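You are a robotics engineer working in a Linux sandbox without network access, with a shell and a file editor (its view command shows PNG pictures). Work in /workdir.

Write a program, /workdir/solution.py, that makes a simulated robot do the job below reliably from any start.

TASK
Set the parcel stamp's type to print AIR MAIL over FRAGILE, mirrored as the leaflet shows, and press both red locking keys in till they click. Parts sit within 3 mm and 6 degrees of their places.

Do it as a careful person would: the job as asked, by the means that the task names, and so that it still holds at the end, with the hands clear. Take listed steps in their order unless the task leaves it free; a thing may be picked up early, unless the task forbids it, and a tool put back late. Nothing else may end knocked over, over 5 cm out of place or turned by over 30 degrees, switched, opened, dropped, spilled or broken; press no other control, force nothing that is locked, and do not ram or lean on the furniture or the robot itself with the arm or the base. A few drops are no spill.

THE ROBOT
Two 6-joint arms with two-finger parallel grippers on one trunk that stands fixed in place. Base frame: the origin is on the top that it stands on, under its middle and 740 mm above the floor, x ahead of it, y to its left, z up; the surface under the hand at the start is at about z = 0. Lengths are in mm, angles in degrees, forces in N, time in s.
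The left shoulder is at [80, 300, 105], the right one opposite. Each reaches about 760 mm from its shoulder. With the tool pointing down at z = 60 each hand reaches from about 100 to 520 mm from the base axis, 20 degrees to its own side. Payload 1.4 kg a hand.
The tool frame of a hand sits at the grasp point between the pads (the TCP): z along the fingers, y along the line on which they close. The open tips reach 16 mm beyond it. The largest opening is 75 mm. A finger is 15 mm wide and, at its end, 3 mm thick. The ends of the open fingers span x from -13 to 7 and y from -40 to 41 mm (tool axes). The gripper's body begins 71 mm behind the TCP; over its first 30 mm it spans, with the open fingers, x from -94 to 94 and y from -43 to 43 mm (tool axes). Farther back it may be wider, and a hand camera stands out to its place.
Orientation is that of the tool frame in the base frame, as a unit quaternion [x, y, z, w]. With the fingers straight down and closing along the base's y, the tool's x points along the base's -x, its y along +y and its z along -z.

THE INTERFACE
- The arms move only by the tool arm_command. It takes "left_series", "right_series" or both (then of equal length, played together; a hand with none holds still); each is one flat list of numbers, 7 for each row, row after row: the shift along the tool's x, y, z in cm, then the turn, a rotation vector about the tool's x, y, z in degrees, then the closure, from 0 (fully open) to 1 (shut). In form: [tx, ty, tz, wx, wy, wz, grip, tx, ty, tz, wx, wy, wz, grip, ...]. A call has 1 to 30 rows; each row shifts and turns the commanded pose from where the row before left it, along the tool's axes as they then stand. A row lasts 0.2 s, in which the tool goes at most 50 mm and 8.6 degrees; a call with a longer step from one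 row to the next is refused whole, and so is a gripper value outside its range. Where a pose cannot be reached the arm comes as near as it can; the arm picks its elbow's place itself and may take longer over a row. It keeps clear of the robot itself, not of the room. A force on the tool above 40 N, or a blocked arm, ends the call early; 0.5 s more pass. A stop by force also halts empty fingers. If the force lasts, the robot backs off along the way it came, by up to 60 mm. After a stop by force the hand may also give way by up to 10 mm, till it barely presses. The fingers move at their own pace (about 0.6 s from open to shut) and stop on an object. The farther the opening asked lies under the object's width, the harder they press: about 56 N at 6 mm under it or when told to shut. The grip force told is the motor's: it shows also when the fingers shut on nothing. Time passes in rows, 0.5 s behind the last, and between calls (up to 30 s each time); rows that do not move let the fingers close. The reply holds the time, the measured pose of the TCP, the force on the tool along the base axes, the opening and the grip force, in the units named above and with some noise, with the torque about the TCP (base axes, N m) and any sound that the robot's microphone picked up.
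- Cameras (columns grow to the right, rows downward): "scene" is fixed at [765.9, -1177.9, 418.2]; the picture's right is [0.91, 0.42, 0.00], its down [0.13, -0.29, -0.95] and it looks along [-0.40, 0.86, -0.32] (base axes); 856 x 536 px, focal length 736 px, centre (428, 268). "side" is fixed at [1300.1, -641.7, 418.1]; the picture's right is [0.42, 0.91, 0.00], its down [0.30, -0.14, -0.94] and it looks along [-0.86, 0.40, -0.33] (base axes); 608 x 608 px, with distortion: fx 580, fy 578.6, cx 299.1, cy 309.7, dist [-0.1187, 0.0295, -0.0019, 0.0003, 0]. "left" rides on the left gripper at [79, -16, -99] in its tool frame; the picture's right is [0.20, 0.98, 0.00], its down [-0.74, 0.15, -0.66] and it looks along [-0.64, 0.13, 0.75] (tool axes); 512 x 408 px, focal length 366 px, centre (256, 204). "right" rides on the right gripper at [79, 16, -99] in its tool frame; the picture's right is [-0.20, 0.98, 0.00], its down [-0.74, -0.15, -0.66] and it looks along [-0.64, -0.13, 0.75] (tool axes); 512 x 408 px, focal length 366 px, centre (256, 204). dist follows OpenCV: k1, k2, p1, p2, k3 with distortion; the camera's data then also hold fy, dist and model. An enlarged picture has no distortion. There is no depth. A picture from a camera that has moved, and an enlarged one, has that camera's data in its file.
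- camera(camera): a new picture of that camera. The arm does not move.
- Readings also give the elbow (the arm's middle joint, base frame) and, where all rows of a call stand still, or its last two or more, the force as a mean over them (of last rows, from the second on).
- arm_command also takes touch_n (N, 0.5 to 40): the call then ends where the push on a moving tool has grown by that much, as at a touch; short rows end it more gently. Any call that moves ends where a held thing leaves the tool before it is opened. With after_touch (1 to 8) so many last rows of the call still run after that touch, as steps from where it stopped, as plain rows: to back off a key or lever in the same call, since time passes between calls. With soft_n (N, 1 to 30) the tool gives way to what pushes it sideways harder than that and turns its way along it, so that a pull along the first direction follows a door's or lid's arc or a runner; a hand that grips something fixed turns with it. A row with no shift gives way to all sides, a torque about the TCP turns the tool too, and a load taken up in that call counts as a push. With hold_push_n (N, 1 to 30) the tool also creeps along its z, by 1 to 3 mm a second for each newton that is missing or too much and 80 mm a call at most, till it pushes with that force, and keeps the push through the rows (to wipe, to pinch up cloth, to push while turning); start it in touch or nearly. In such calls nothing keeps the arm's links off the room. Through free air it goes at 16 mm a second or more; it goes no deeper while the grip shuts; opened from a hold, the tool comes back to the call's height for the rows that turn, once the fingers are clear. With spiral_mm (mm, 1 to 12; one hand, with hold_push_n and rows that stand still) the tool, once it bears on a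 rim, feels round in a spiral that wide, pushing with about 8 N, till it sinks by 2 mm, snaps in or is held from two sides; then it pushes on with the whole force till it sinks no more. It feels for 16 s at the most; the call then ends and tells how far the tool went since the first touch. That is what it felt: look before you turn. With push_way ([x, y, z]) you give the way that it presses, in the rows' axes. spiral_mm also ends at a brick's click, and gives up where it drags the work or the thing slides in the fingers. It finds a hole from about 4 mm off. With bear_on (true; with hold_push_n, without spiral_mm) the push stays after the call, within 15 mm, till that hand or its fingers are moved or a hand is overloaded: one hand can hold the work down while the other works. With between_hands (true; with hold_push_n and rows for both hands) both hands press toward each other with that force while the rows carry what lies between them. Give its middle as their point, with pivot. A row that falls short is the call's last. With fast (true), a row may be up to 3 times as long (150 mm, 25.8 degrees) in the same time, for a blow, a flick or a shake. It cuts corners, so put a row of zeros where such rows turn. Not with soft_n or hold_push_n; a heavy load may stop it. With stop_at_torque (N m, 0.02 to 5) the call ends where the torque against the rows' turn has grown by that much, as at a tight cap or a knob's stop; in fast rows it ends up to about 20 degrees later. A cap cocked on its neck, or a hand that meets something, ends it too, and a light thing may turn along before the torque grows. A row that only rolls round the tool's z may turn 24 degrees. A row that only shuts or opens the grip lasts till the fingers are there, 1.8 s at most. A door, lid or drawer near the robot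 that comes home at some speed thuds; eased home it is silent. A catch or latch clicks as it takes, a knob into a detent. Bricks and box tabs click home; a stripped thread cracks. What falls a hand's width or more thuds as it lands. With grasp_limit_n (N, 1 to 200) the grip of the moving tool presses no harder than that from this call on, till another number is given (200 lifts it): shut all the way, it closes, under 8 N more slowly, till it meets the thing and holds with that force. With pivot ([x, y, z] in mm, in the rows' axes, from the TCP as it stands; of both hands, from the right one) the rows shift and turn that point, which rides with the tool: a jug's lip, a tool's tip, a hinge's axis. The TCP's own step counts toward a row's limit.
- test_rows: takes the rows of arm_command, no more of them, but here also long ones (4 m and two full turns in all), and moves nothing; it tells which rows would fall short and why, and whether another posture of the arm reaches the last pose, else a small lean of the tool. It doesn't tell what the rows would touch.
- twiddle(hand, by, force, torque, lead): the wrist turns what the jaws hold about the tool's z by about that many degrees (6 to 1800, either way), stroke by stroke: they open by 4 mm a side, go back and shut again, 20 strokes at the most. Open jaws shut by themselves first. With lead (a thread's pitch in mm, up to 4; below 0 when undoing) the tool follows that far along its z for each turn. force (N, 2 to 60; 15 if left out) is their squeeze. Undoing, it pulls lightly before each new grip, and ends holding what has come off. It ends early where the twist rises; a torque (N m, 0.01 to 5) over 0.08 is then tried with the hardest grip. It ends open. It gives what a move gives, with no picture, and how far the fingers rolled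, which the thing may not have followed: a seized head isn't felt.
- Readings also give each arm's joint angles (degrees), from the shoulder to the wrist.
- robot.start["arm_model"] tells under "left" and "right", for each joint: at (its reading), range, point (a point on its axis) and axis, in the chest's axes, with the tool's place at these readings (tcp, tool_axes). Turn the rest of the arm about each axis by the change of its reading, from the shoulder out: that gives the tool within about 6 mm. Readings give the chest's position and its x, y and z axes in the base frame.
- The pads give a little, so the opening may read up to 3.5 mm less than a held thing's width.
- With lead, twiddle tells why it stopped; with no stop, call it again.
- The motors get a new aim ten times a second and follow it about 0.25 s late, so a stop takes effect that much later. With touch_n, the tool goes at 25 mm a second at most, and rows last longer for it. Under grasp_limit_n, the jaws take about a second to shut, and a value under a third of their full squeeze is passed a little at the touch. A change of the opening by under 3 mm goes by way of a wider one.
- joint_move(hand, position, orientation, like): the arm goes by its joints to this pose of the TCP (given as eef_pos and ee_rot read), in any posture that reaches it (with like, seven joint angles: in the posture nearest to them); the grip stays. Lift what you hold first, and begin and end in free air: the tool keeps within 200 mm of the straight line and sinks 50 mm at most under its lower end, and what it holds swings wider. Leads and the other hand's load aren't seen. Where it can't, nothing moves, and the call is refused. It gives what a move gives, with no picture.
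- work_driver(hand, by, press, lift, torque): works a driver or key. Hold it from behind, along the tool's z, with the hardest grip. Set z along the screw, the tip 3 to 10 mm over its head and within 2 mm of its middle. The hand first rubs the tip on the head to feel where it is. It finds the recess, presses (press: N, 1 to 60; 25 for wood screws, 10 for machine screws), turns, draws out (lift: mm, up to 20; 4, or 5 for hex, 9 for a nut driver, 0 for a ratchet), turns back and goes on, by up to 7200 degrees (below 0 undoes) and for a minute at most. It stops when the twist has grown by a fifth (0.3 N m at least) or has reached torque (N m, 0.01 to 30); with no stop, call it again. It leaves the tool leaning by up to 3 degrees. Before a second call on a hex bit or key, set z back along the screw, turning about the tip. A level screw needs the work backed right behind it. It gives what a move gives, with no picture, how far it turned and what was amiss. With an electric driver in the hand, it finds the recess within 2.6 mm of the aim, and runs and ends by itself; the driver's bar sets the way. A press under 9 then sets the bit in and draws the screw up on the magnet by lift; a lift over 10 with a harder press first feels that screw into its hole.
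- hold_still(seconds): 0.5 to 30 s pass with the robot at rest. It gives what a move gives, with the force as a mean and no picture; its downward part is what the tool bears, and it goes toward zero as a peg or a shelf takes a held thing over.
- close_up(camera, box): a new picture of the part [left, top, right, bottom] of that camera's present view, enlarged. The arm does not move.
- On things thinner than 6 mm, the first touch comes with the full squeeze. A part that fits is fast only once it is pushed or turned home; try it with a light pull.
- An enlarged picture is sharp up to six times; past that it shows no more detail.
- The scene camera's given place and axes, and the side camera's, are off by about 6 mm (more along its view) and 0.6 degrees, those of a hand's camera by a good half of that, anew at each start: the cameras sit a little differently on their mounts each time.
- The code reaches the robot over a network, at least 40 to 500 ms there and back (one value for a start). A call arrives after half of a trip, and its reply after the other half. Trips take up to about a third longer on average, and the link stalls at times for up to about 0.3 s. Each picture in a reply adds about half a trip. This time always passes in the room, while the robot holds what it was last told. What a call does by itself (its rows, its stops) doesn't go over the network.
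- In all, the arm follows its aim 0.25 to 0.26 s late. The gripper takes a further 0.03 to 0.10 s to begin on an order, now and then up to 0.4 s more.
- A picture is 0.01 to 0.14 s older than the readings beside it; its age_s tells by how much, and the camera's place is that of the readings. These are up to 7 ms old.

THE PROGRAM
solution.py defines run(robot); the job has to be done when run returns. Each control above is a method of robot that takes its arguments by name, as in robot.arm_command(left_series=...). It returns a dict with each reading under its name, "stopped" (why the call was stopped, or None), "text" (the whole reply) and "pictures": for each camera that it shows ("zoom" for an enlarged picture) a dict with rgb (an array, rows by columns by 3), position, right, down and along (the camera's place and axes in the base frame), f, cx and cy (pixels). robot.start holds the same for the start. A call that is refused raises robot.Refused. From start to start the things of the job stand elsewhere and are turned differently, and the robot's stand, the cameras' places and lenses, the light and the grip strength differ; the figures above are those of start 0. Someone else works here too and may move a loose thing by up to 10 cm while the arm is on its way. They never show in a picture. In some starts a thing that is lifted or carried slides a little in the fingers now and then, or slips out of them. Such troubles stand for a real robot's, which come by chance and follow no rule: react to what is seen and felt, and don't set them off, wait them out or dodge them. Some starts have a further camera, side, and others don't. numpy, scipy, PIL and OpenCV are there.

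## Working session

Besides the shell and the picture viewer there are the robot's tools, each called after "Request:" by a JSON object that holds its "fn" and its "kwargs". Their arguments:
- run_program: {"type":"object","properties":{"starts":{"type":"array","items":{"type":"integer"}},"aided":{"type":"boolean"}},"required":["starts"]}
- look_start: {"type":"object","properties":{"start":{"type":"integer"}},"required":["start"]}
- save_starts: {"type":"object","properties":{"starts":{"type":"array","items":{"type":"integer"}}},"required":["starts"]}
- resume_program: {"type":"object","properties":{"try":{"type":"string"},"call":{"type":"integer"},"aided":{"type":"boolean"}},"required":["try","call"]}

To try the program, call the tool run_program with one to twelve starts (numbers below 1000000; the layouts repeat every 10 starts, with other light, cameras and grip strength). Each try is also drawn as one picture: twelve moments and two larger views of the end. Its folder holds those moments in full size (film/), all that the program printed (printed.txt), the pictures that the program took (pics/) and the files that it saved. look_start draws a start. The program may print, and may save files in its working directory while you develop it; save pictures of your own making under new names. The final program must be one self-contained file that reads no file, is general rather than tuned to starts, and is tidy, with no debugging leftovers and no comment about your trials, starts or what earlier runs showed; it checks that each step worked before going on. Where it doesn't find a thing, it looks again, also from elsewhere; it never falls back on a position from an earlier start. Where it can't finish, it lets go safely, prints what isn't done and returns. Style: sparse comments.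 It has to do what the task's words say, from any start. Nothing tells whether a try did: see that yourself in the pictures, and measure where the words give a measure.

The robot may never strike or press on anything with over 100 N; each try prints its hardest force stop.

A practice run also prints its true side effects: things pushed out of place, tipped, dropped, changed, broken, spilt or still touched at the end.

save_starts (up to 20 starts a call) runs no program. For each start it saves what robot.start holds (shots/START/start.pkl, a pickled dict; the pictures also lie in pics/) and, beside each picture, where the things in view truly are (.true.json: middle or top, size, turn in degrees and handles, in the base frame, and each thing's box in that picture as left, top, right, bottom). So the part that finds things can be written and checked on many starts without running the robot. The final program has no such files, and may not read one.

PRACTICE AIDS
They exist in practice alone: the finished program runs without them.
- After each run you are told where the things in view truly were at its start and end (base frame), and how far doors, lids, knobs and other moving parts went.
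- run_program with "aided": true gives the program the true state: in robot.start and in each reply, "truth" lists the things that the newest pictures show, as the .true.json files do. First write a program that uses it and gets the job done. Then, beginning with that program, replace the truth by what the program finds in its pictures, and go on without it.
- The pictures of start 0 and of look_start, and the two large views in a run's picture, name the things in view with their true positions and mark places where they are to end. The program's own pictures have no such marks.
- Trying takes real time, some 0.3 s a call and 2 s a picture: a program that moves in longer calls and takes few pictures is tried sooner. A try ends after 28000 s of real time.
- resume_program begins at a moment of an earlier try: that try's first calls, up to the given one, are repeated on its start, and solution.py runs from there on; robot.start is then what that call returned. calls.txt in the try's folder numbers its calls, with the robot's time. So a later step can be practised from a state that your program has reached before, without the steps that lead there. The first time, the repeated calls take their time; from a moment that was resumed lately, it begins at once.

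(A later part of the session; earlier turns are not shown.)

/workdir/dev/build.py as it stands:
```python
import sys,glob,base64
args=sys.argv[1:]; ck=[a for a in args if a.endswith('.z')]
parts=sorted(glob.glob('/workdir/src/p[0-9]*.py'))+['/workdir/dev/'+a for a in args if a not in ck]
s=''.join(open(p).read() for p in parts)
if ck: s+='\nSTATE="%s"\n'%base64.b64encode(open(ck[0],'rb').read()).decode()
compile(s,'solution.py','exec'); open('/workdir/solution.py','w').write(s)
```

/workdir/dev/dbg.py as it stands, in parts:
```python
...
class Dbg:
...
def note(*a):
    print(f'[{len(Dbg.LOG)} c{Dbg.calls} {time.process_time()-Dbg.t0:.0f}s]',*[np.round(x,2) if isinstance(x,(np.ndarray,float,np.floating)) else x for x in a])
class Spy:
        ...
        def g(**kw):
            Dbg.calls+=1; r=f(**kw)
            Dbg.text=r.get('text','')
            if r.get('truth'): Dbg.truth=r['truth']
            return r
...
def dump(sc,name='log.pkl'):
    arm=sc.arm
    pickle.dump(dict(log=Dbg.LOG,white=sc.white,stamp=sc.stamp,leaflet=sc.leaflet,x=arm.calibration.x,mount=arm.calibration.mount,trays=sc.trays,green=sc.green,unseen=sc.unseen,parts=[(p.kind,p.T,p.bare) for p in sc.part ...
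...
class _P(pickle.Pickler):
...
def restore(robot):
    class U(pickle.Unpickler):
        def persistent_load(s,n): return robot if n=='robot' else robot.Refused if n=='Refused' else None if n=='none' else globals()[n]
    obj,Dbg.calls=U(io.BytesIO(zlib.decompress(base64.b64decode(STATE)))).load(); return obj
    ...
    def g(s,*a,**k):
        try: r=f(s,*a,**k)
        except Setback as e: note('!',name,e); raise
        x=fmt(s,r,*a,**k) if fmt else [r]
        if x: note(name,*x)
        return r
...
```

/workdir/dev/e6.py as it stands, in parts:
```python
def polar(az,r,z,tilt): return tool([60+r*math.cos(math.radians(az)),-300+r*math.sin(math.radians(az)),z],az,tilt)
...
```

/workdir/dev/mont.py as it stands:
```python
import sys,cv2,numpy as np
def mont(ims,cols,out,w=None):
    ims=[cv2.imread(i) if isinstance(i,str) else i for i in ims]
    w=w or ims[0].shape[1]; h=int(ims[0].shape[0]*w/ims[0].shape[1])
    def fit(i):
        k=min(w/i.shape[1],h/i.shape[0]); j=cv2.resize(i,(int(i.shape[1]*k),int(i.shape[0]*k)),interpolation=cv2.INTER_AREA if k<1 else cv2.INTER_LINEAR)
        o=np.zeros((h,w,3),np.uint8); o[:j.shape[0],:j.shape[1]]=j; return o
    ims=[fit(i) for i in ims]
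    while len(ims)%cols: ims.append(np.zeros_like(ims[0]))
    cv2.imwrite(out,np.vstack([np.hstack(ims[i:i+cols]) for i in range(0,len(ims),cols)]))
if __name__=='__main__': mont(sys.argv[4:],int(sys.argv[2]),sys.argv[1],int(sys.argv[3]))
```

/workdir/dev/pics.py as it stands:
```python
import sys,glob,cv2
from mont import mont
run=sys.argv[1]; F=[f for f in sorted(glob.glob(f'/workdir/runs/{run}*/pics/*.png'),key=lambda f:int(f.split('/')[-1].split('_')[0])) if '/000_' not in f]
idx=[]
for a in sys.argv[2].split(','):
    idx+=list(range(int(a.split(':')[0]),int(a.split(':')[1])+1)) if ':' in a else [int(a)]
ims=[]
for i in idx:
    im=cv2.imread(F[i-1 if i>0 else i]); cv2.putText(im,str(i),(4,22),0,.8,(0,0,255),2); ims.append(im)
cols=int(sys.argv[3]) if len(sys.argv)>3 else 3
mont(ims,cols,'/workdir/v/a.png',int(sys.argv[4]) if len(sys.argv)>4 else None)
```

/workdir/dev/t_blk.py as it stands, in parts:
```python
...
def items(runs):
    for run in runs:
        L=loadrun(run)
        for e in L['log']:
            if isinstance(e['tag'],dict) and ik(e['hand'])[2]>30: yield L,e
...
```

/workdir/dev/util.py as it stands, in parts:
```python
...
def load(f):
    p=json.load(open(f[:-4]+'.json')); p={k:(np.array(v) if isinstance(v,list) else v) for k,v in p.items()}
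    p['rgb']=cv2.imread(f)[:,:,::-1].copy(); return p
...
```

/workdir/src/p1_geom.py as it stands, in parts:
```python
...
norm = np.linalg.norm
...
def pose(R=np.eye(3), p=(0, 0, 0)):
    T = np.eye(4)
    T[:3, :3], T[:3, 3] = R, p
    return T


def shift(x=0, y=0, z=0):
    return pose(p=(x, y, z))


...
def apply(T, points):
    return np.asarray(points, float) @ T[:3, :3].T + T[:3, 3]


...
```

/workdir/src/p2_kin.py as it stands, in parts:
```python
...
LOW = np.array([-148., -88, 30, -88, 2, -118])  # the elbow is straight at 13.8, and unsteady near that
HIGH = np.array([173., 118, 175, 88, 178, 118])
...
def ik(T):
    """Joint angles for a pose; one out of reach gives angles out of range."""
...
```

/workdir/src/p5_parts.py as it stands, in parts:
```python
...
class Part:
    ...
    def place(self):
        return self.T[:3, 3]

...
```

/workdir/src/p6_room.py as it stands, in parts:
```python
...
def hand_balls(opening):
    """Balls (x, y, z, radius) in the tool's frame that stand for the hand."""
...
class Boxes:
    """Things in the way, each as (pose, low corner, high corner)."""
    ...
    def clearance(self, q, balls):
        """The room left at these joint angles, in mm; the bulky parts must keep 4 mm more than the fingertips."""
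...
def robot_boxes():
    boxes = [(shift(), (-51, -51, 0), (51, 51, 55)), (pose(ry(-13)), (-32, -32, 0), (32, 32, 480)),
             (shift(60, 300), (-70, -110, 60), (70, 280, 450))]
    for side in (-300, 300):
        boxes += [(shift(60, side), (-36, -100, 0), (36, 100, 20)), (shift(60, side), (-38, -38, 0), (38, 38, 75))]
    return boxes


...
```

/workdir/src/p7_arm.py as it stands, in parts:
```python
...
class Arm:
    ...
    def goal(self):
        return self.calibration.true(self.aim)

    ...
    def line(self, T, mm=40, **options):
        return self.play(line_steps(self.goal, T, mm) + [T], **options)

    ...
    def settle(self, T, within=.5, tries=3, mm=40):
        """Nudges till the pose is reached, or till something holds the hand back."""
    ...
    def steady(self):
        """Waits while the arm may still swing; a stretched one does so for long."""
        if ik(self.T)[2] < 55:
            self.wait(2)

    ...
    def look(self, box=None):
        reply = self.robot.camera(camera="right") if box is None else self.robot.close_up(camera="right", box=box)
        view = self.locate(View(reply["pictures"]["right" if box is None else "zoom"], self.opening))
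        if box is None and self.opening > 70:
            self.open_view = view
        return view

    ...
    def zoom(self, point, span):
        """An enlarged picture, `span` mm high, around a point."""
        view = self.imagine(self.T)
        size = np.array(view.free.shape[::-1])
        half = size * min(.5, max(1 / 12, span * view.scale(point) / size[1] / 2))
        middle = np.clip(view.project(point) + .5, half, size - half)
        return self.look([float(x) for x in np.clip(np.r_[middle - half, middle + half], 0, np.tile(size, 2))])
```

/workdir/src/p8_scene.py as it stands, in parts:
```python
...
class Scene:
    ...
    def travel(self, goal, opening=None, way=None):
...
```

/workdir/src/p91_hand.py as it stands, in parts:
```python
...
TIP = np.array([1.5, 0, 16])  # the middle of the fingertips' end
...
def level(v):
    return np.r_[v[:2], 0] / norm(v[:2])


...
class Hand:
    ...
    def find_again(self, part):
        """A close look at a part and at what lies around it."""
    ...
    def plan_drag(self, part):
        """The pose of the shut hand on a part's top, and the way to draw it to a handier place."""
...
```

```bash
cd /workdir/runs/028_start15; grep -v -E "TEXT" printed.txt | cut -c1-190 | head -128
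```

```text
[60 c144 20s] survey None@[217, -151, 10] y+ yaw53 A@[341, -30, 11] z+ yaw9 I@[355, 48, 11] z+ yaw106 E@[365, -76, 11] z+ yaw-82 I@[249, -248, 11] z+ yaw170 A@[456, -178, 11] z+ yaw28 R@[492
[60 c144 20s] find A A@[456, -178, 11] z+ yaw28
[60 c145 20s] plan A final=True b-0.06 p6>6 o36 e1.7
[61 c148 20s] reread True A@[455, -178, 10] z+ yaw28 -0.6
[62 c150 20s] plan A final=True b-0.06 p6>6 o36 e1.6
[63 c153 20s] reread True A@[455, -178, 10] z+ yaw28 -0.5
[64 c159 20s] check_hold 1.75 19.1 [-4.5  0.4 17.2] [-0.  0. 90.]
[65 c163 21s] check_hold 1.7 19.1 [-4.7  0.3 17.6] [-0. -0. 90.]
[66 c164 21s] measure True 0.86 [-0.8 -0.9  0.3] -44.77 side+1
[66 c168 21s] slide 56.1 [56.5 20.8 15.4] F [-1. -2. -1.]
[66 c171 21s] press [56.1 20. ] h 0.83 [55.7 18. ] F 7.8
[66 c174 21s] slide 65.6 [66.1 18.2  0.1] F [-3. -2.  0.]
[67 c177 22s] measure True 0.8 [ 0.5 -1.8 -0.2] -44.85 side+1
[67 c177 22s] stands A True [-2.4 -0.1  0.4] q 0.85
[67 c177 22s] find I I@[249, -248, 11] z+ yaw170
[67 c178 22s] refused right hand would fall short: row 12 (row 12: the arm would meet the robot's body; short by 14.0 mm and 0.0 degrees; another posture of the arm reaches the last pose)
[67 c179 22s] refused right hand would fall short: row 12 (row 12: the arm would meet the robot's body; short by 14.0 mm and 0.0 degrees; another posture of the arm reaches the last pose)
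[67 c180 22s] plan I final=True b0.01 p32>32 o36 e1.8
[68 c183 22s] reread True I@[250, -248, 10] z+ yaw170 -0.7
[69 c185 22s] plan I final=True b-0.13 p40>40 o36 e2.0
[70 c188 23s] reread True I@[250, -249, 10] z+ yaw170 -0.5
[71 c194 23s] check_hold 1.8 18.7 [ 5.1  0.5 18. ] [-1.  0. 90.]
[72 c198 23s] check_hold 1.52 18.7 [ 5.2  0.4 18.1] [-1. -0. 90.]
[73 c199 23s] measure True 0.56 [ 1.  -0.2 -0.2] -44.93 side+1
[73 c204 23s] slide 40.1 [40.5 18.5 15. ] F [-3. -3. -2.]
[73 c207 23s] press [40.1 20. ] h 1.95 [40.9 19.3] F 5.6
[73 c209 23s] slide 49.6 [49.3 19.1  1.1] F [-5. -4.  4.]
[74 c212 24s] measure True 0.47 [-1.7 -0.7  2.5] -44.98 side+1
[74 c212 24s] stands I True [-1.   0.3 -1.2] q 0.68
[74 c212 24s] find R R@[492, -231, 11] z+ yaw162
[74 c213 25s] plan R final=False b0.00 p10>10 o32 e2.0
[75 c216 25s] reread True R@[491, -231, 9] z+ yaw164 -1.9
[76 c218 26s] plan R final=False b0.00 p-5>-5 o32 e1.3
[77 c222 26s] reread True R@[490, -232, 10] z+ yaw164 -0.5
[78 c224 26s] plan R final=False b0.00 p-5>-5 o32 e1.3
[79 c227 27s] reread True R@[490, -231, 11] z+ yaw163 0.5
[80 c232 27s] check_hold 1.58 14.8 [ 3.3  0.6 20.5] [-0. -0. 90.]
[81 c235 27s] check_hold 1.68 14.8 [ 3.8  0.7 19.6] [ 0. -0. 90.]
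[81 c238 27s] put_down R@[334, -389, 11] z+ yaw74
[81 c238 27s] find R R@[334, -389, 11] z+ yaw74
[81 c239 27s] plan R final=True b0.15 p24>24 o36 e2.0
[82 c242 27s] reread True R@[335, -389, 9] z+ yaw73 -1.3
[83 c244 28s] plan R final=True b0.15 p24>24 o36 e2.0
[84 c247 28s] reread True R@[335, -388, 9] z+ yaw74 -1.3
[85 c253 28s] check_hold 1.77 18.8 [ 2.6  0.6 17.1] [ 0.  0. 90.]
[86 c257 28s] check_hold 1.57 18.8 [ 2.8  0.7 17.1] [-1. -0. 90.]
[87 c258 29s] measure True 0.79 [ 0.9 -0.4 -0. ] -44.75 side+1
[87 c263 29s] slide 24.1 [23.9 19.6 14.3] F [-3. -3. -2.]
[87 c267 29s] press [24.1 20. ] h 2.12 [21.4 19.6] F 8.4
[87 c269 29s] slide 33.6 [32.4 18.9  1.4] F [-3. -3.  4.]
[88 c272 29s] measure True 0.74 [ 1.3 -0.4  0. ] -44.87 side+1
[88 c272 29s] stands R True [-2.2 -0.1 -0. ] q 0.72
[89 c275 30s] reread True G@[216, -152, 12] y- yaw-126 1.7
[89 c275 30s] inspect G@[216, -152, 12] y- yaw-126 [(1, -1)]
[90 c278 31s] reread True M@[503, -459, 8] x+ yaw133 0.0
[90 c278 31s] inspect M@[503, -459, 8] x+ yaw133 [(0, 1), (1, 1)]
[91 c281 32s] reread True None@[652, -579, 8] x- yaw-164 0.0
[91 c281 32s] inspect None@[652, -579, 8] x- yaw-164 [(0, -1), (1, 1), (2, 1)]
[92 c284 33s] reread True None@[746, -299, 11] z+ yaw134 0.0
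[92 c284 33s] inspect None@[746, -299, 11] z+ yaw134 [(0, 1), (1, 1), (2, 1)]
[105 c323 43s] find blank None@[746, -299, 11] y+ yaw134
[105 c323 43s] plan None None
[105 c323 44s] plan_drag [   1.   59.   55.   19.   80. -100.] [-58.  16.   0.]
[106 c328 45s] reread True None@[743, -303, 14] y+ yaw134 4.1
[107 c329 46s] plan_drag [  1.  60.  51.  22.  80. -84.] [-52.  30.   0.]
[108 c333 47s] reread True None@[743, -303, 13] y+ yaw134 2.4
[109 c334 48s] plan_drag [  1.  60.  51.  22.  80. -84.] [-52.  30.   0.]
[110 c342 48s] reread False None@[691, -273, 13] y+ yaw134 2.4
[111 c343 49s] reread True None@[733, -292, 11] x- yaw-130 2.2
[111 c343 49s] drag None@[733, -292, 11] x- yaw-130
[112 c346 51s] reread True None@[736, -294, 8] x- yaw-130 0.0
[112 c346 51s] inspect None@[736, -294, 8] x- yaw-130 [(0, -1), (1, 1), (2, 1)]
[112 c346 52s] find blank None@[736, -294, 8] x- yaw140
[112 c346 52s] plan None None
[112 c346 53s] plan_drag [   2.   58.   55.   22.   80. -100.] [-58.  16.   0.]
[113 c351 53s] reread True None@[732, -295, 11] x- yaw140 2.3
[114 c352 54s] plan_drag [  2.  59.  51.  26.  81. -85.] [-52.  30.   0.]
[115 c356 55s] reread True None@[732, -293, 10] x- yaw140 2.2
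[116 c357 56s] plan_drag [  5.  60.  52.  23.  93. -87.] [-58.  16.   0.]
[117 c366 56s] reread False None@[674, -278, 10] x- yaw140 2.2
[118 c367 56s] reread False None@[698, -284, 10] x- yaw140 2.2
[119 c368 56s] reread True None@[734, -292, 11] x- yaw140 2.5
[119 c368 56s] drag None@[734, -292, 11] x- yaw140
[122 c378 61s] find blank None@[734, -292, 11] x- yaw140
[122 c378 61s] plan None None
[122 c378 61s] plan_drag [  5.  61.  51.  24.  93. -87.] [-58.  16.   0.]
[123 c383 62s] reread True None@[734, -295, 10] x- yaw140 2.0
[124 c384 63s] plan_drag [  5.  60.  51.  24.  93. -87.] [-52.  30.   0.]
[125 c388 63s] reread True None@[734, -296, 10] x- yaw140 2.2
[126 c389 64s] plan_drag [  5.  60.  51.  24.  93. -87.] [-52.  30.   0.]
[127 c397 65s] reread False None@[682, -266, 10] x- yaw140 2.2
[128 c398 65s] reread False None@[703, -278, 10] x- yaw140 2.2
[129 c399 65s] reread True None@[736, -293, 10] x- yaw140 2.2
[129 c399 65s] drag None@[736, -293, 10] x- yaw140
[129 c399 66s] find blank None@[736, -293, 10] x- yaw140
[129 c399 66s] plan None None
[129 c399 67s] plan_drag [   2.   58.   55.   23.   80. -100.] [-58.  16.   0.]
[130 c403 67s] reread True None@[735, -293, 11] x- yaw140 2.5
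[131 c404 68s] plan_drag [   2.   58.   55.   22.   80. -100.] [-58.  16.   0.]
[132 c408 68s] reread True None@[735, -294, 11] x- yaw140 2.9
[133 c409 69s] plan_drag [   2.   58.   55.   23.   80. -100.] [-58.  16.   0.]
[134 c417 69s] reread False None@[677, -278, 11] x- yaw140 2.9
[135 c418 70s] reread False None@[701, -284, 11] x- yaw140 2.9
[136 c419 70s] reread True None@[741, -292, 11] x- yaw139 2.4
[136 c419 70s] drag None@[741, -292, 11] x- yaw139
[139 c428 73s] find blank None@[652, -579, 8] x- yaw106
[139 c428 73s] plan None None
[139 c428 74s] plan_drag [-24.  56.  56.  24.  81. -70.] [-52. -30.   0.]
[140 c432 74s] reread True None@[647, -581, 10] x- yaw106 2.3
[141 c433 75s] plan_drag [-21.  57.  53.  25.  93. -57.] [-52. -30.   0.]
[142 c437 76s] reread True None@[650, -579, 9] x- yaw106 1.1
[143 c438 77s] plan_drag [-21.  58.  51.  25.  93. -57.] [-52. -30.   0.]
[144 c446 77s] reread False None@[598, -609, 9] x- yaw106 1.1
[145 c447 77s] reread False None@[619, -597, 9] x- yaw106 1.1
[146 c448 78s] reread True None@[651, -581, 10] x- yaw106 2.0
[146 c448 78s] drag None@[651, -581, 10] x- yaw106
[146 c448 79s] find blank None@[651, -581, 10] x- yaw106
[146 c448 79s] plan None None
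[146 c448 80s] plan_drag [-24.  56.  55.  25.  81. -70.] [-52. -30.   0.]
[147 c452 81s] reread True None@[650, -580, 10] x- yaw107 2.0
[148 c453 82s] plan_drag [-21.  58.  51.  26.  93. -57.] [-52. -30.   0.]
[149 c457 82s] reread True None@[651, -581, 9] x- yaw106 0.9
[150 c458 83s] plan_drag [-24.  56.  56.  24.  81. -70.] [-52. -30.   0.]
[151 c466 83s] reread False None@[599, -611, 9] x- yaw106 0.9
[152 c467 83s] reread False None@[620, -599, 9] x- yaw106 0.9
[153 c468 84s] reread True None@[653, -582, 11] x- yaw107 2.4
[153 c468 84s] drag None@[653, -582, 11] x- yaw107
[153 c468 85s] find blank None@[653, -582, 11] x- yaw107
```

```bash
cd /workdir/dev; python3 pics.py 028_start15 106,108,109,111,113,116,119,143,146 3 440; grep -v -E "TEXT" ../runs/028_start15/printed.txt | cut -c1-150 | sed -n 129,175p | grep -v "reread False"; sed -n 330,345p ../runs/028_start15/calls.txt | cut -c1-200
```

```text
[153 c468 85s] plan None None
[153 c468 86s] plan_drag [-24.  57.  54.  25.  81. -70.] [-52. -30.   0.]
[154 c472 86s] reread True None@[651, -583, 10] x- yaw107 2.3
[155 c473 87s] plan_drag [-24.  56.  55.  25.  81. -70.] [-58. -16.   0.]
[156 c477 87s] reread True None@[651, -583, 11] x- yaw107 3.3
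[157 c478 89s] plan_drag [-24.  56.  54.  25.  81. -70.] [-58. -16.   0.]
[160 c489 90s] reread True None@[657, -583, 11] x- yaw107 3.3
[160 c489 90s] drag None@[657, -583, 11] x- yaw107
[160 c489 90s] find blank None@[657, -583, 11] x- yaw107
[160 c489 90s] plan None None
[160 c489 91s] plan_drag [-20.  58.  52.  24.  94. -71.] [-58. -16.   0.]
[161 c493 92s] reread True None@[656, -584, 10] x- yaw107 1.9
[162 c494 93s] plan_drag [-24.  58.  52.  26.  81. -70.] [-58. -16.   0.]
[163 c498 93s] reread True None@[657, -582, 11] x- yaw107 3.3
[164 c499 94s] plan_drag [-24.  58.  51.  27.  81. -70.] [-58. -16.   0.]
[167 c511 95s] reread True None@[647, -588, 13] y+ yaw12 2.4
[167 c511 95s] drag None@[647, -588, 13] y+ yaw12
[168 c514 96s] reread True None@[652, -591, 10] y+ yaw12 0.0
[168 c514 96s] inspect None@[652, -591, 10] y+ yaw12 [(0, -1), (1, 1), (2, -1)]
[168 c514 98s] find blank None@[652, -591, 10] y+ yaw12
[168 c514 98s] plan None None
[168 c514 99s] plan_drag [-21.  58.  53.  24.  94. -71.] [-60.   0.   0.]
[169 c519 99s] reread True None@[645, -589, 12] y+ yaw11 2.2
[170 c520 101s] plan_drag [-25.  55.  56.  25.  81. -70.] [-58. -16.   0.]
[171 c524 101s] reread True None@[646, -587, 13] y+ yaw11 2.7
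[172 c525 103s] plan_drag [-24.  55.  55.  25.  81. -70.] [-58. -16.   0.]
[173 c533 103s] reread True None@[586, -604, 13] y+ yaw3 2.5
[173 c533 103s] drag None@[586, -604, 13] y+ yaw3
[173 c533 104s] find blank None@[586, -604, 13] y+ yaw3
[173 c534 104s] plan None final=False b0.00 p46>31 o37 e2.0
[174 c537 105s] reread True None@[587, -602, 11] y+ yaw2 0.9
[175 c539 105s] plan None final=False b0.00 p46>31 o37 e2.0
[176 c542 106s] reread True None@[587, -601, 12] y+ yaw2 1.4
[177 c548 106s] check_hold 1.81 22.4 [ 4.4  1.2 14.4] [-7. 83. -0.]
[178 c551 106s] check_hold 1.89 22.4 [ 4.3  1.4 13.3] [-16.  74.  -0.]
[178 c554 106s] put_down None@[335, -393, 10] y+ yaw-12
[179 c557 107s] reread True L@[333, -394, 10] y+ yaw-12 -0.4
[179 c557 107s] inspect L@[333, -394, 10] y+ yaw-12 [(0, -1), (1, 1)]
[179 c557 107s] find blank blank@[741, -292, 11] x- yaw139
[179 c557 107s] plan blank None
[179 c557 108s] plan_drag [   2.   60.   52.   24.   80. -100.] [-58.  16.   0.]
[180 c561 108s] reread True blank@[740, -295, 12] x- yaw-130 3.6
[181 c562 109s] plan_drag [   1.   59.   53.   24.   80. -100.] [-58.  16.   0.]
330 504.7 s test_rows
331 506.4 s arm_command
332 509.2 s hold_still
333 509.5 s close_up
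334 510.6 s camera
335 512.4 s test_rows
336 513.5 s arm_command
337 516.3 s hold_still
338 517.5 s arm_command
339 519.2 s arm_command
340 522.6 s arm_command
341 524.4 s arm_command
342 524.7 s close_up
343 525.3 s close_up
344 527.6 s test_rows
345 529.8 s arm_command
```

View /workdir/v/a.png

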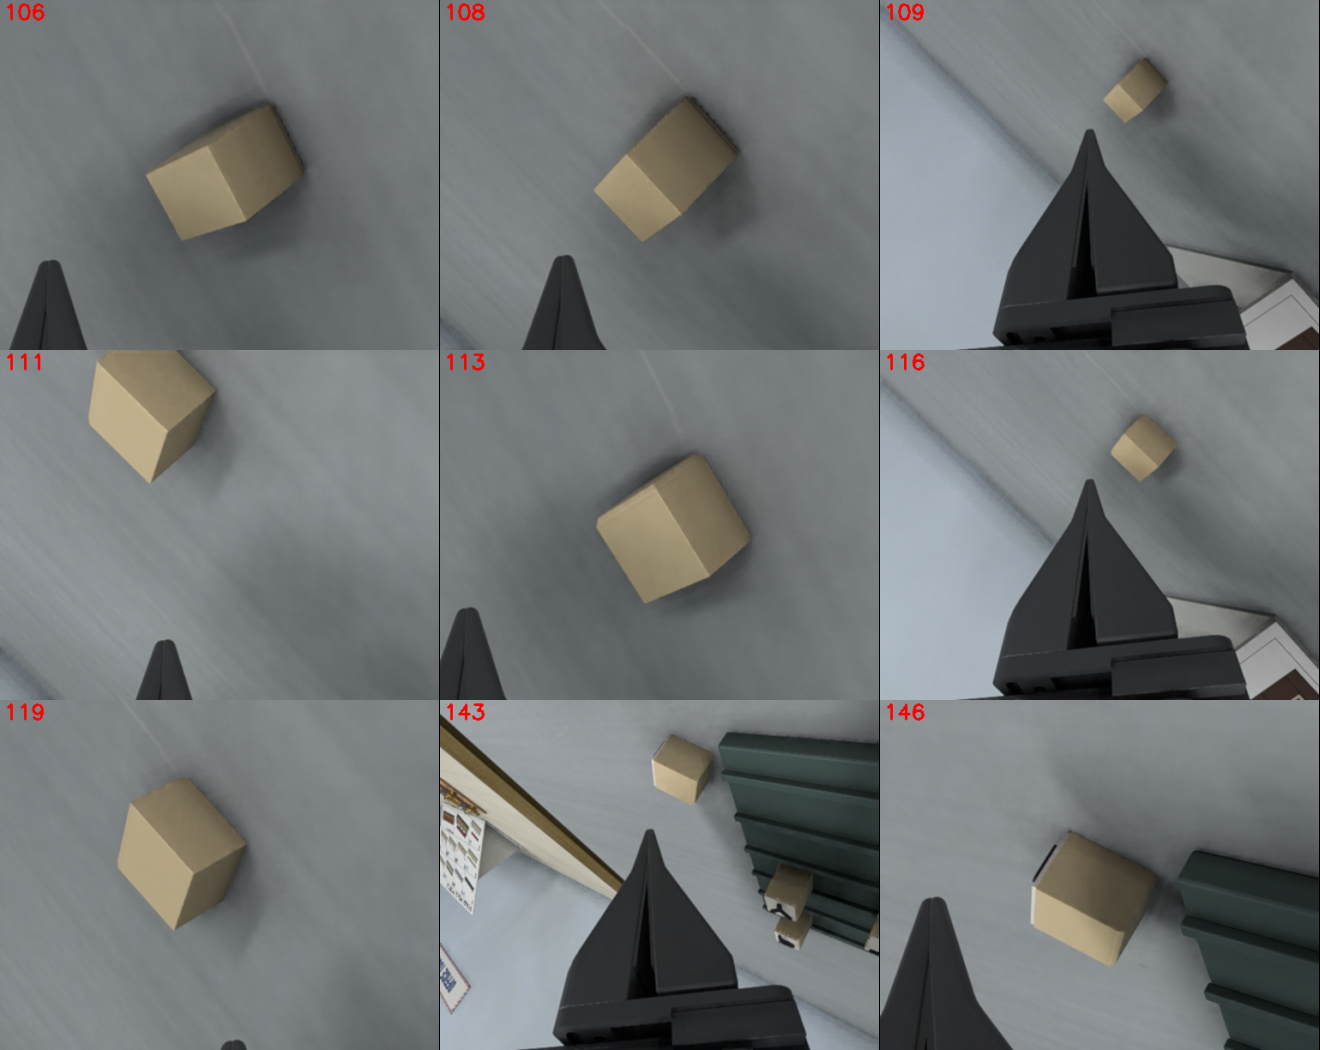

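```bash
cd /workdir/dev; cat > t_far2.py <<'E'
from lib import *
Ls=pickle.load(open('layouts.pkl','rb'))
print(type(Ls), (list(Ls.items())[0] if isinstance(Ls,dict) else Ls[0]).__repr__()[:600])
boxes=Boxes(robot_boxes())
for opening in (0,36):
  for roll in (0,20,30,45,60,75,90,-30,-45,-60,-90):
    best={}
    for tilt in range(30,85):
        R=polar(0,0,0,tilt,roll)[:3,:3]
        tips=np.array([(x,s*(opening/2+o),16) for x in (-4,7) for s in (-1,1) for o in (0,3)])@R.T
        for lim in (22,31,40):
            lo,hi=500,800
            def T_(r): return pose(R,np.array([60+r,-300,0])-R@TIP*(1,1,0)+(0,0,(8 if opening==0 else 3)-tips[:,2].min()))
            for _ in range(12):
                m=(lo+hi)/2
                if ik(T_(m))[2]>lim: lo=m
                else: hi=m
            q=ik(T_(lo))
            if boxes.clearance(q,hand_balls(opening))>0 and (q>LOW-(0,0,20,0,0,0)).all() and (q<HIGH).all(): best[lim]=max(best.get(lim,(0,0)),(round(lo),tilt))
    print(opening,roll,best)
E
python3 t_far2.py
```

```text
<class 'dict'> (0, [{'name': 'letter a type block', 'centre': [100.0, -38.0, 12.0], 'size': [16.0, 20.0, 23.0], 'yaw': -82.0, 'tilt': 0, 'foot_top_z': [0.0, 23.0]}, {'name': 'letter a type block', 'centre': [325.0, 181.0, 12.0], 'size': [16.0, 20.0, 23.0], 'yaw': 74.0, 'tilt': 0, 'foot_top_z': [0.0, 23.0]}, {'name': 'letter a type block', 'centre': [253.0, -107.0, 21.0], 'size': [16.0, 20.0, 23.0], 'yaw': -69.0, 'tilt': 11, 'foot_top_z': [8.0, 35.0]}, {'name': 'letter i type block', 'centre': [236.0, -297.0, 12.0], 'size': [16.0, 20.0, 23.0], 'yaw': 5.0, 'tilt': 0, 'foot_top_z': [0.0, 23.0]}, {'name': 'lette
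0 0 {22: (695, 51), 31: (690, 51), 40: (682, 51)}
0 20 {22: (712, 55), 31: (708, 55), 40: (700, 55)}
0 30 {22: (725, 58), 31: (720, 58), 40: (713, 58)}
0 45 {22: (751, 65), 31: (746, 65), 40: (738, 65)}
0 60 {22: (766, 70), 31: (762, 70), 40: (754, 70)}
0 75 {22: (764, 67), 31: (760, 67), 40: (752, 67)}
0 90 {22: (765, 65), 31: (761, 65), 40: (753, 65)}
0 -30 {22: (703, 52), 31: (698, 52), 40: (691, 52)}
0 -45 {22: (723, 56), 31: (718, 56), 40: (710, 56)}
0 -60 {22: (744, 61), 31: (740, 61), 40: (732, 61)}
0 -90 {22: (765, 65), 31: (761, 65), 40: (753, 65)}
36 0 {22: (688, 49), 31: (683, 49), 40: (675, 49)}
36 20 {22: (712, 55), 31: (708, 55), 40: (700, 55)}
36 30 {22: (728, 59), 31: (723, 59), 40: (716, 59)}
36 45 {22: (755, 67), 31: (751, 67), 40: (743, 67)}
36 60 {22: (770, 72), 31: (765, 72), 40: (758, 72)}
36 75 {22: (770, 70), 31: (765, 70), 40: (758, 70)}
36 90 {22: (772, 69), 31: (768, 69), 40: (760, 69)}
36 -30 {22: (706, 53), 31: (702, 53), 40: (694, 53)}
36 -45 {22: (729, 58), 31: (724, 58), 40: (716, 58)}
36 -60 {22: (754, 65), 31: (750, 65), 40: (742, 65)}
36 -90 {22: (772, 69), 31: (768, 69), 40: (760, 69)}
```

```bash
cd /workdir/dev; cat > e21.py <<'E'


def tru(p):
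    t=[x for x in Dbg.truth if 'block' in x['name'] or 'key' in x['name']]
    x=min(t,key=lambda x:norm(np.array(x['centre'])-p.place)) if t else None
    return x and (x['name'][:9],x['centre'],x['yaw'],x['tilt'])
def run(robot):
    job=restore(Spy(robot)); sc,arm,hand=job.scene,job.arm,job.hand; Dbg.S0=sc.stamp
    try:
      for target in ((746,-299),(652,-579)):
        part=min(sc.parts,key=lambda p:norm(p.place[:2]-target))
        for height in (40, 18):
            sc.travel(shift(z=height) @ hand.plan_drag(part)[0], 0)
            hand.find_again(part)
        note('truth',tru(part))
        T, way = hand.plan_drag(part); T=shift(*-2*level(way))@T
        def st(tag):
            d=(arm.T-T)[:3,3]; g=(arm.goal-T)[:3,3]; u=level(way)
            note(tag,'at',np.array([d@u,d[2]]).round(1),'aim',np.array([g@u,g[2]]).round(1),'F',np.array([arm.force@u,arm.force[2]]).round(1))
        sc.travel(shift(z=10) @ T); arm.steady(); st('over')
        arm.settle(shift(z=6) @ T, 1.2); st('settled')
        for k in range(6):
            arm.line(shift(z=-4) @ arm.goal, 4); st('down')
            if arm.T[2,3]<T[2,3]+2 and arm.T[2,3]-arm.goal[2,3]>14: break
        arm.zoom(part.place,90); note('truth',tru(part))
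        for k in range(6):
            arm.line(shift(*way/6) @ arm.goal, 5); st('drag')
            if k in (1,3): arm.zoom(apply(arm.T,TIP),90); note('truth',tru(part))
        arm.line(shift(z=45) @ arm.goal, 10); st('up'); arm.look(); note('truth',tru(part))
    finally: dump(sc)
E
python3 build.py dbg.py watch.py e21.py ../runs/028_start15/ck_0144.z
```

```text
(no output)
```

Request:
{"fn": "resume_program", "kwargs": {"try": "028_start15", "call": 144, "aided": true}}

```text
start 15: the program ran to its end; ended at 299 s after 63 calls; force stops 0; side effects: none; picture: runs/029_start15/film.png
truly, at the start (base frame, mm): letter a type block middle [346.0, -35.0, 12.0], turned 9.0 degrees; letter a type block middle [461.0, -182.0, 12.0], turned 28.0 degrees; letter a type block middle [254.0, -335.0, 12.0], turned -66.0 degrees; letter i type block middle [359.0, 42.0, 12.0], turned -74.0 degrees; letter i type block middle [272.0, 27.0, 12.0], turned -41.0 degrees; letter i type block middle [255.0, -253.0, 12.0], turned -10.0 degrees; letter r type block middle [497.0, -236.0, 12.0], turned 163.0 degrees; letter r type block middle [400.0, -464.0, 12.0], turned -103.0 degrees; blank type block middle [747.0, -307.0, 11.0], turned -46.0 degrees; letter m type block middle [505.0, -464.0, 8.0], turned -137.0 degrees; letter l type block middle [651.0, -584.0, 8.0], turned 102.0 degrees; letter l type block middle [611.0, -241.0, 12.0], turned 113.0 degrees; letter f type block middle [204.0, 94.0, 12.0], turned -129.0 degrees; letter g type block middle [224.0, -156.0, 10.0], turned -127.0 degrees; letter e type block middle [369.0, -81.0, 12.0], turned -82.0 degrees; locking key middle [535.0, -539.0, 10.0], turned -15.0 degrees
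truly, at the end (base frame, mm): letter a type block middle [346.0, -35.0, 12.0], turned 9.0 degrees; letter a type block middle [461.0, -182.0, 12.0], turned 28.0 degrees; letter a type block middle [254.0, -335.0, 12.0], turned -66.0 degrees; letter i type block middle [359.0, 42.0, 12.0], turned -74.0 degrees; letter i type block middle [272.0, 27.0, 12.0], turned -41.0 degrees; letter i type block middle [255.0, -253.0, 12.0], turned -10.0 degrees; letter r type block middle [497.0, -236.0, 12.0], turned 163.0 degrees; letter r type block middle [400.0, -464.0, 12.0], turned -103.0 degrees; blank type block middle [731.0, -300.0, 8.0], turned -5.0 degrees; letter m type block middle [505.0, -464.0, 8.0], turned -137.0 degrees; letter l type block middle [617.0, -634.0, 8.0], turned 32.0 degrees; letter l type block middle [611.0, -241.0, 12.0], turned 113.0 degrees; letter f type block middle [204.0, 94.0, 12.0], turned -129.0 degrees; letter g type block middle [224.0, -156.0, 10.0], turned -127.0 degrees; letter e type block middle [369.0, -81.0, 12.0], turned -82.0 degrees; locking key middle [535.0, -539.0, 10.0], turned -15.0 degrees
5] aim [ -2.7 -11.5] F [0.5 2.7]
[4 c164 3s] down at [-7.3 -5.3] aim [ -2.7 -15.5] F [-1.5  3.8]
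[4 c165 3s] down at [-9.6 -7. ] aim [ -2.7 -19.5] F [8.1 4.6]
[5 c166 3s] truth ('blank typ', [751.0, -307.0, 14.0], -48.0, 20)
[5 c167 3s] drag at [-3.8 -5.3] aim [  7.3 -19.5] F [-7.9  2.5]
[5 c168 3s] drag at [ 8.  -5.1] aim [ 17.3 -19.5] F [-6.   2.4]
[6 c169 3s] truth ('blank typ', [746.0, -307.0, 11.0], -46.0, 0)
[6 c170 3s] drag at [17.9 -5.5] aim [ 27.3 -19.5] F [-2.8  2.7]
[6 c171 3s] drag at [29.4 -7.3] aim [ 37.3 -19.5] F [-4.4  2.7]
[7 c172 3s] truth ('blank typ', [741.0, -306.0, 14.0], -48.0, 25)
[7 c173 3s] drag at [ 46.7 -20.4] aim [ 47.3 -19.5] F [-5.9 -1. ]
[7 c174 3s] drag at [ 59.6 -23.6] aim [ 57.3 -19.5] F [-6.5 -1.7]
[7 c175 3s] up at [57.  22.6] aim [57.3 25.5] F [-0.5 -2.6]
[8 c176 3s] truth ('blank typ', [731.0, -300.0, 8.0], -5.0, 90)
[8 c176 5s] plan_drag [-21.  58.  52.  25.  93. -57.] [-42. -42.   0.]
[9 c180 5s] reread True None@[647, -579, 11] x- yaw-162 2.8
[10 c181 6s] plan_drag [-24.  57.  52.  27.  80. -55.] [-42. -42.   0.]
[11 c185 6s] reread True None@[651, -578, 10] x- yaw-164 2.2
[12 c186 7s] truth ('letter l ', [651.0, -584.0, 8.0], 102.0, 90)
[12 c186 7s] plan_drag [-20.  58.  52.  26.  93. -57.] [-42. -42.   0.]
[12 c189 7s] over at [-1.6 10.6] aim [ 0. 10.] F [ 3.7 -0.2]
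[12 c190 7s] settled at [-0.5  6.1] aim [1.6 5.4] F [1.6 0.7]
[12 c191 7s] down at [-0.4  1.8] aim [1.6 1.4] F [ 2.8 -0.2]
[12 c192 7s] down at [-1.2 -1.1] aim [ 1.6 -2.6] F [-1.8  1.8]
[12 c193 7s] down at [-1.2 -5.1] aim [ 1.6 -6.6] F [-0.6  1.3]
[12 c194 8s] down at [-0.9 -6.3] aim [  1.6 -10.6] F [-0.6  2.8]
[12 c195 8s] down at [-2.  -9.2] aim [  1.6 -14.6] F [4.1 1.7]
[12 c196 8s] down at [ -2.7 -13.3] aim [  1.6 -18.6] F [2.8 1.8]
[13 c197 8s] truth ('letter l ', [648.0, -588.0, 8.0], -112.0, 90)
[13 c198 8s] drag at [  1.6 -16.1] aim [ 11.6 -18.6] F [-6.6  1.2]
[13 c199 8s] drag at [  9.9 -15.6] aim [ 21.6 -18.6] F [-4.7  1.4]
[14 c200 8s] truth ('letter l ', [639.0, -598.0, 8.0], -139.0, 90)
[14 c201 8s] drag at [ 20.2 -15.8] aim [ 31.6 -18.6] F [-5.2  0.2]
[14 c202 8s] drag at [ 30.5 -15.6] aim [ 41.6 -18.6] F [-4.7  2. ]
[15 c203 8s] truth ('letter l ', [628.0, -613.0, 8.0], 28.0, 90)
[15 c204 8s] drag at [ 39.9 -15.6] aim [ 51.6 -18.6] F [-5.7  1.4]
[15 c205 8s] drag at [ 50.7 -15.8] aim [ 61.6 -18.6] F [-0.1  1.9]
[15 c206 8s] up at [58.5 24.1] aim [61.6 26.4] F [-1.8 -1.4]
[16 c207 8s] truth ('letter l ', [617.0, -634.0, 8.0], 32.0, 90)
```

```bash
cd /workdir/dev; head -16 ../runs/029_start15/printed.txt | cut -c1-150; python3 pics.py 029_start15 5,6,7,13,14,15 3 440
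```

```text
[0 c144 1s] plan_drag [  5.  61.  50.  20.  93. -87.] [-58.  16.   0.]
[1 c148 1s] reread True None@[743, -303, 13] z+ yaw134 2.0
[2 c149 2s] plan_drag [  4.  60.  52.  20.  93. -87.] [-58.  16.   0.]
[3 c153 3s] reread True None@[743, -303, 14] z+ yaw134 3.0
[4 c154 3s] truth ('blank typ', [747.0, -307.0, 11.0], -46.0, 0)
[4 c154 3s] plan_drag [  4.  61.  51.  20.  93. -87.] [-58.  16.   0.]
[4 c157 3s] over at [ 2.4 10.8] aim [ 0. 10.] F [6.5 0.5]
[4 c159 3s] settled at [-2.   6.2] aim [-2.7  4.5] F [-0.   1.3]
[4 c160 3s] down at [-1.   1.6] aim [-2.7  0.5] F [2.7 1.5]
[4 c161 3s] down at [-1.7 -2.2] aim [-2.7 -3.5] F [-0.1  2.4]
[4 c162 3s] down at [-3.3 -4. ] aim [-2.7 -7.5] F [3.3 2.5]
[4 c163 3s] down at [-5.5 -4.5] aim [ -2.7 -11.5] F [0.5 2.7]
[4 c164 3s] down at [-7.3 -5.3] aim [ -2.7 -15.5] F [-1.5  3.8]
[4 c165 3s] down at [-9.6 -7. ] aim [ -2.7 -19.5] F [8.1 4.6]
[5 c166 3s] truth ('blank typ', [751.0, -307.0, 14.0], -48.0, 20)
[5 c167 3s] drag at [-3.8 -5.3] aim [  7.3 -19.5] F [-7.9  2.5]
```

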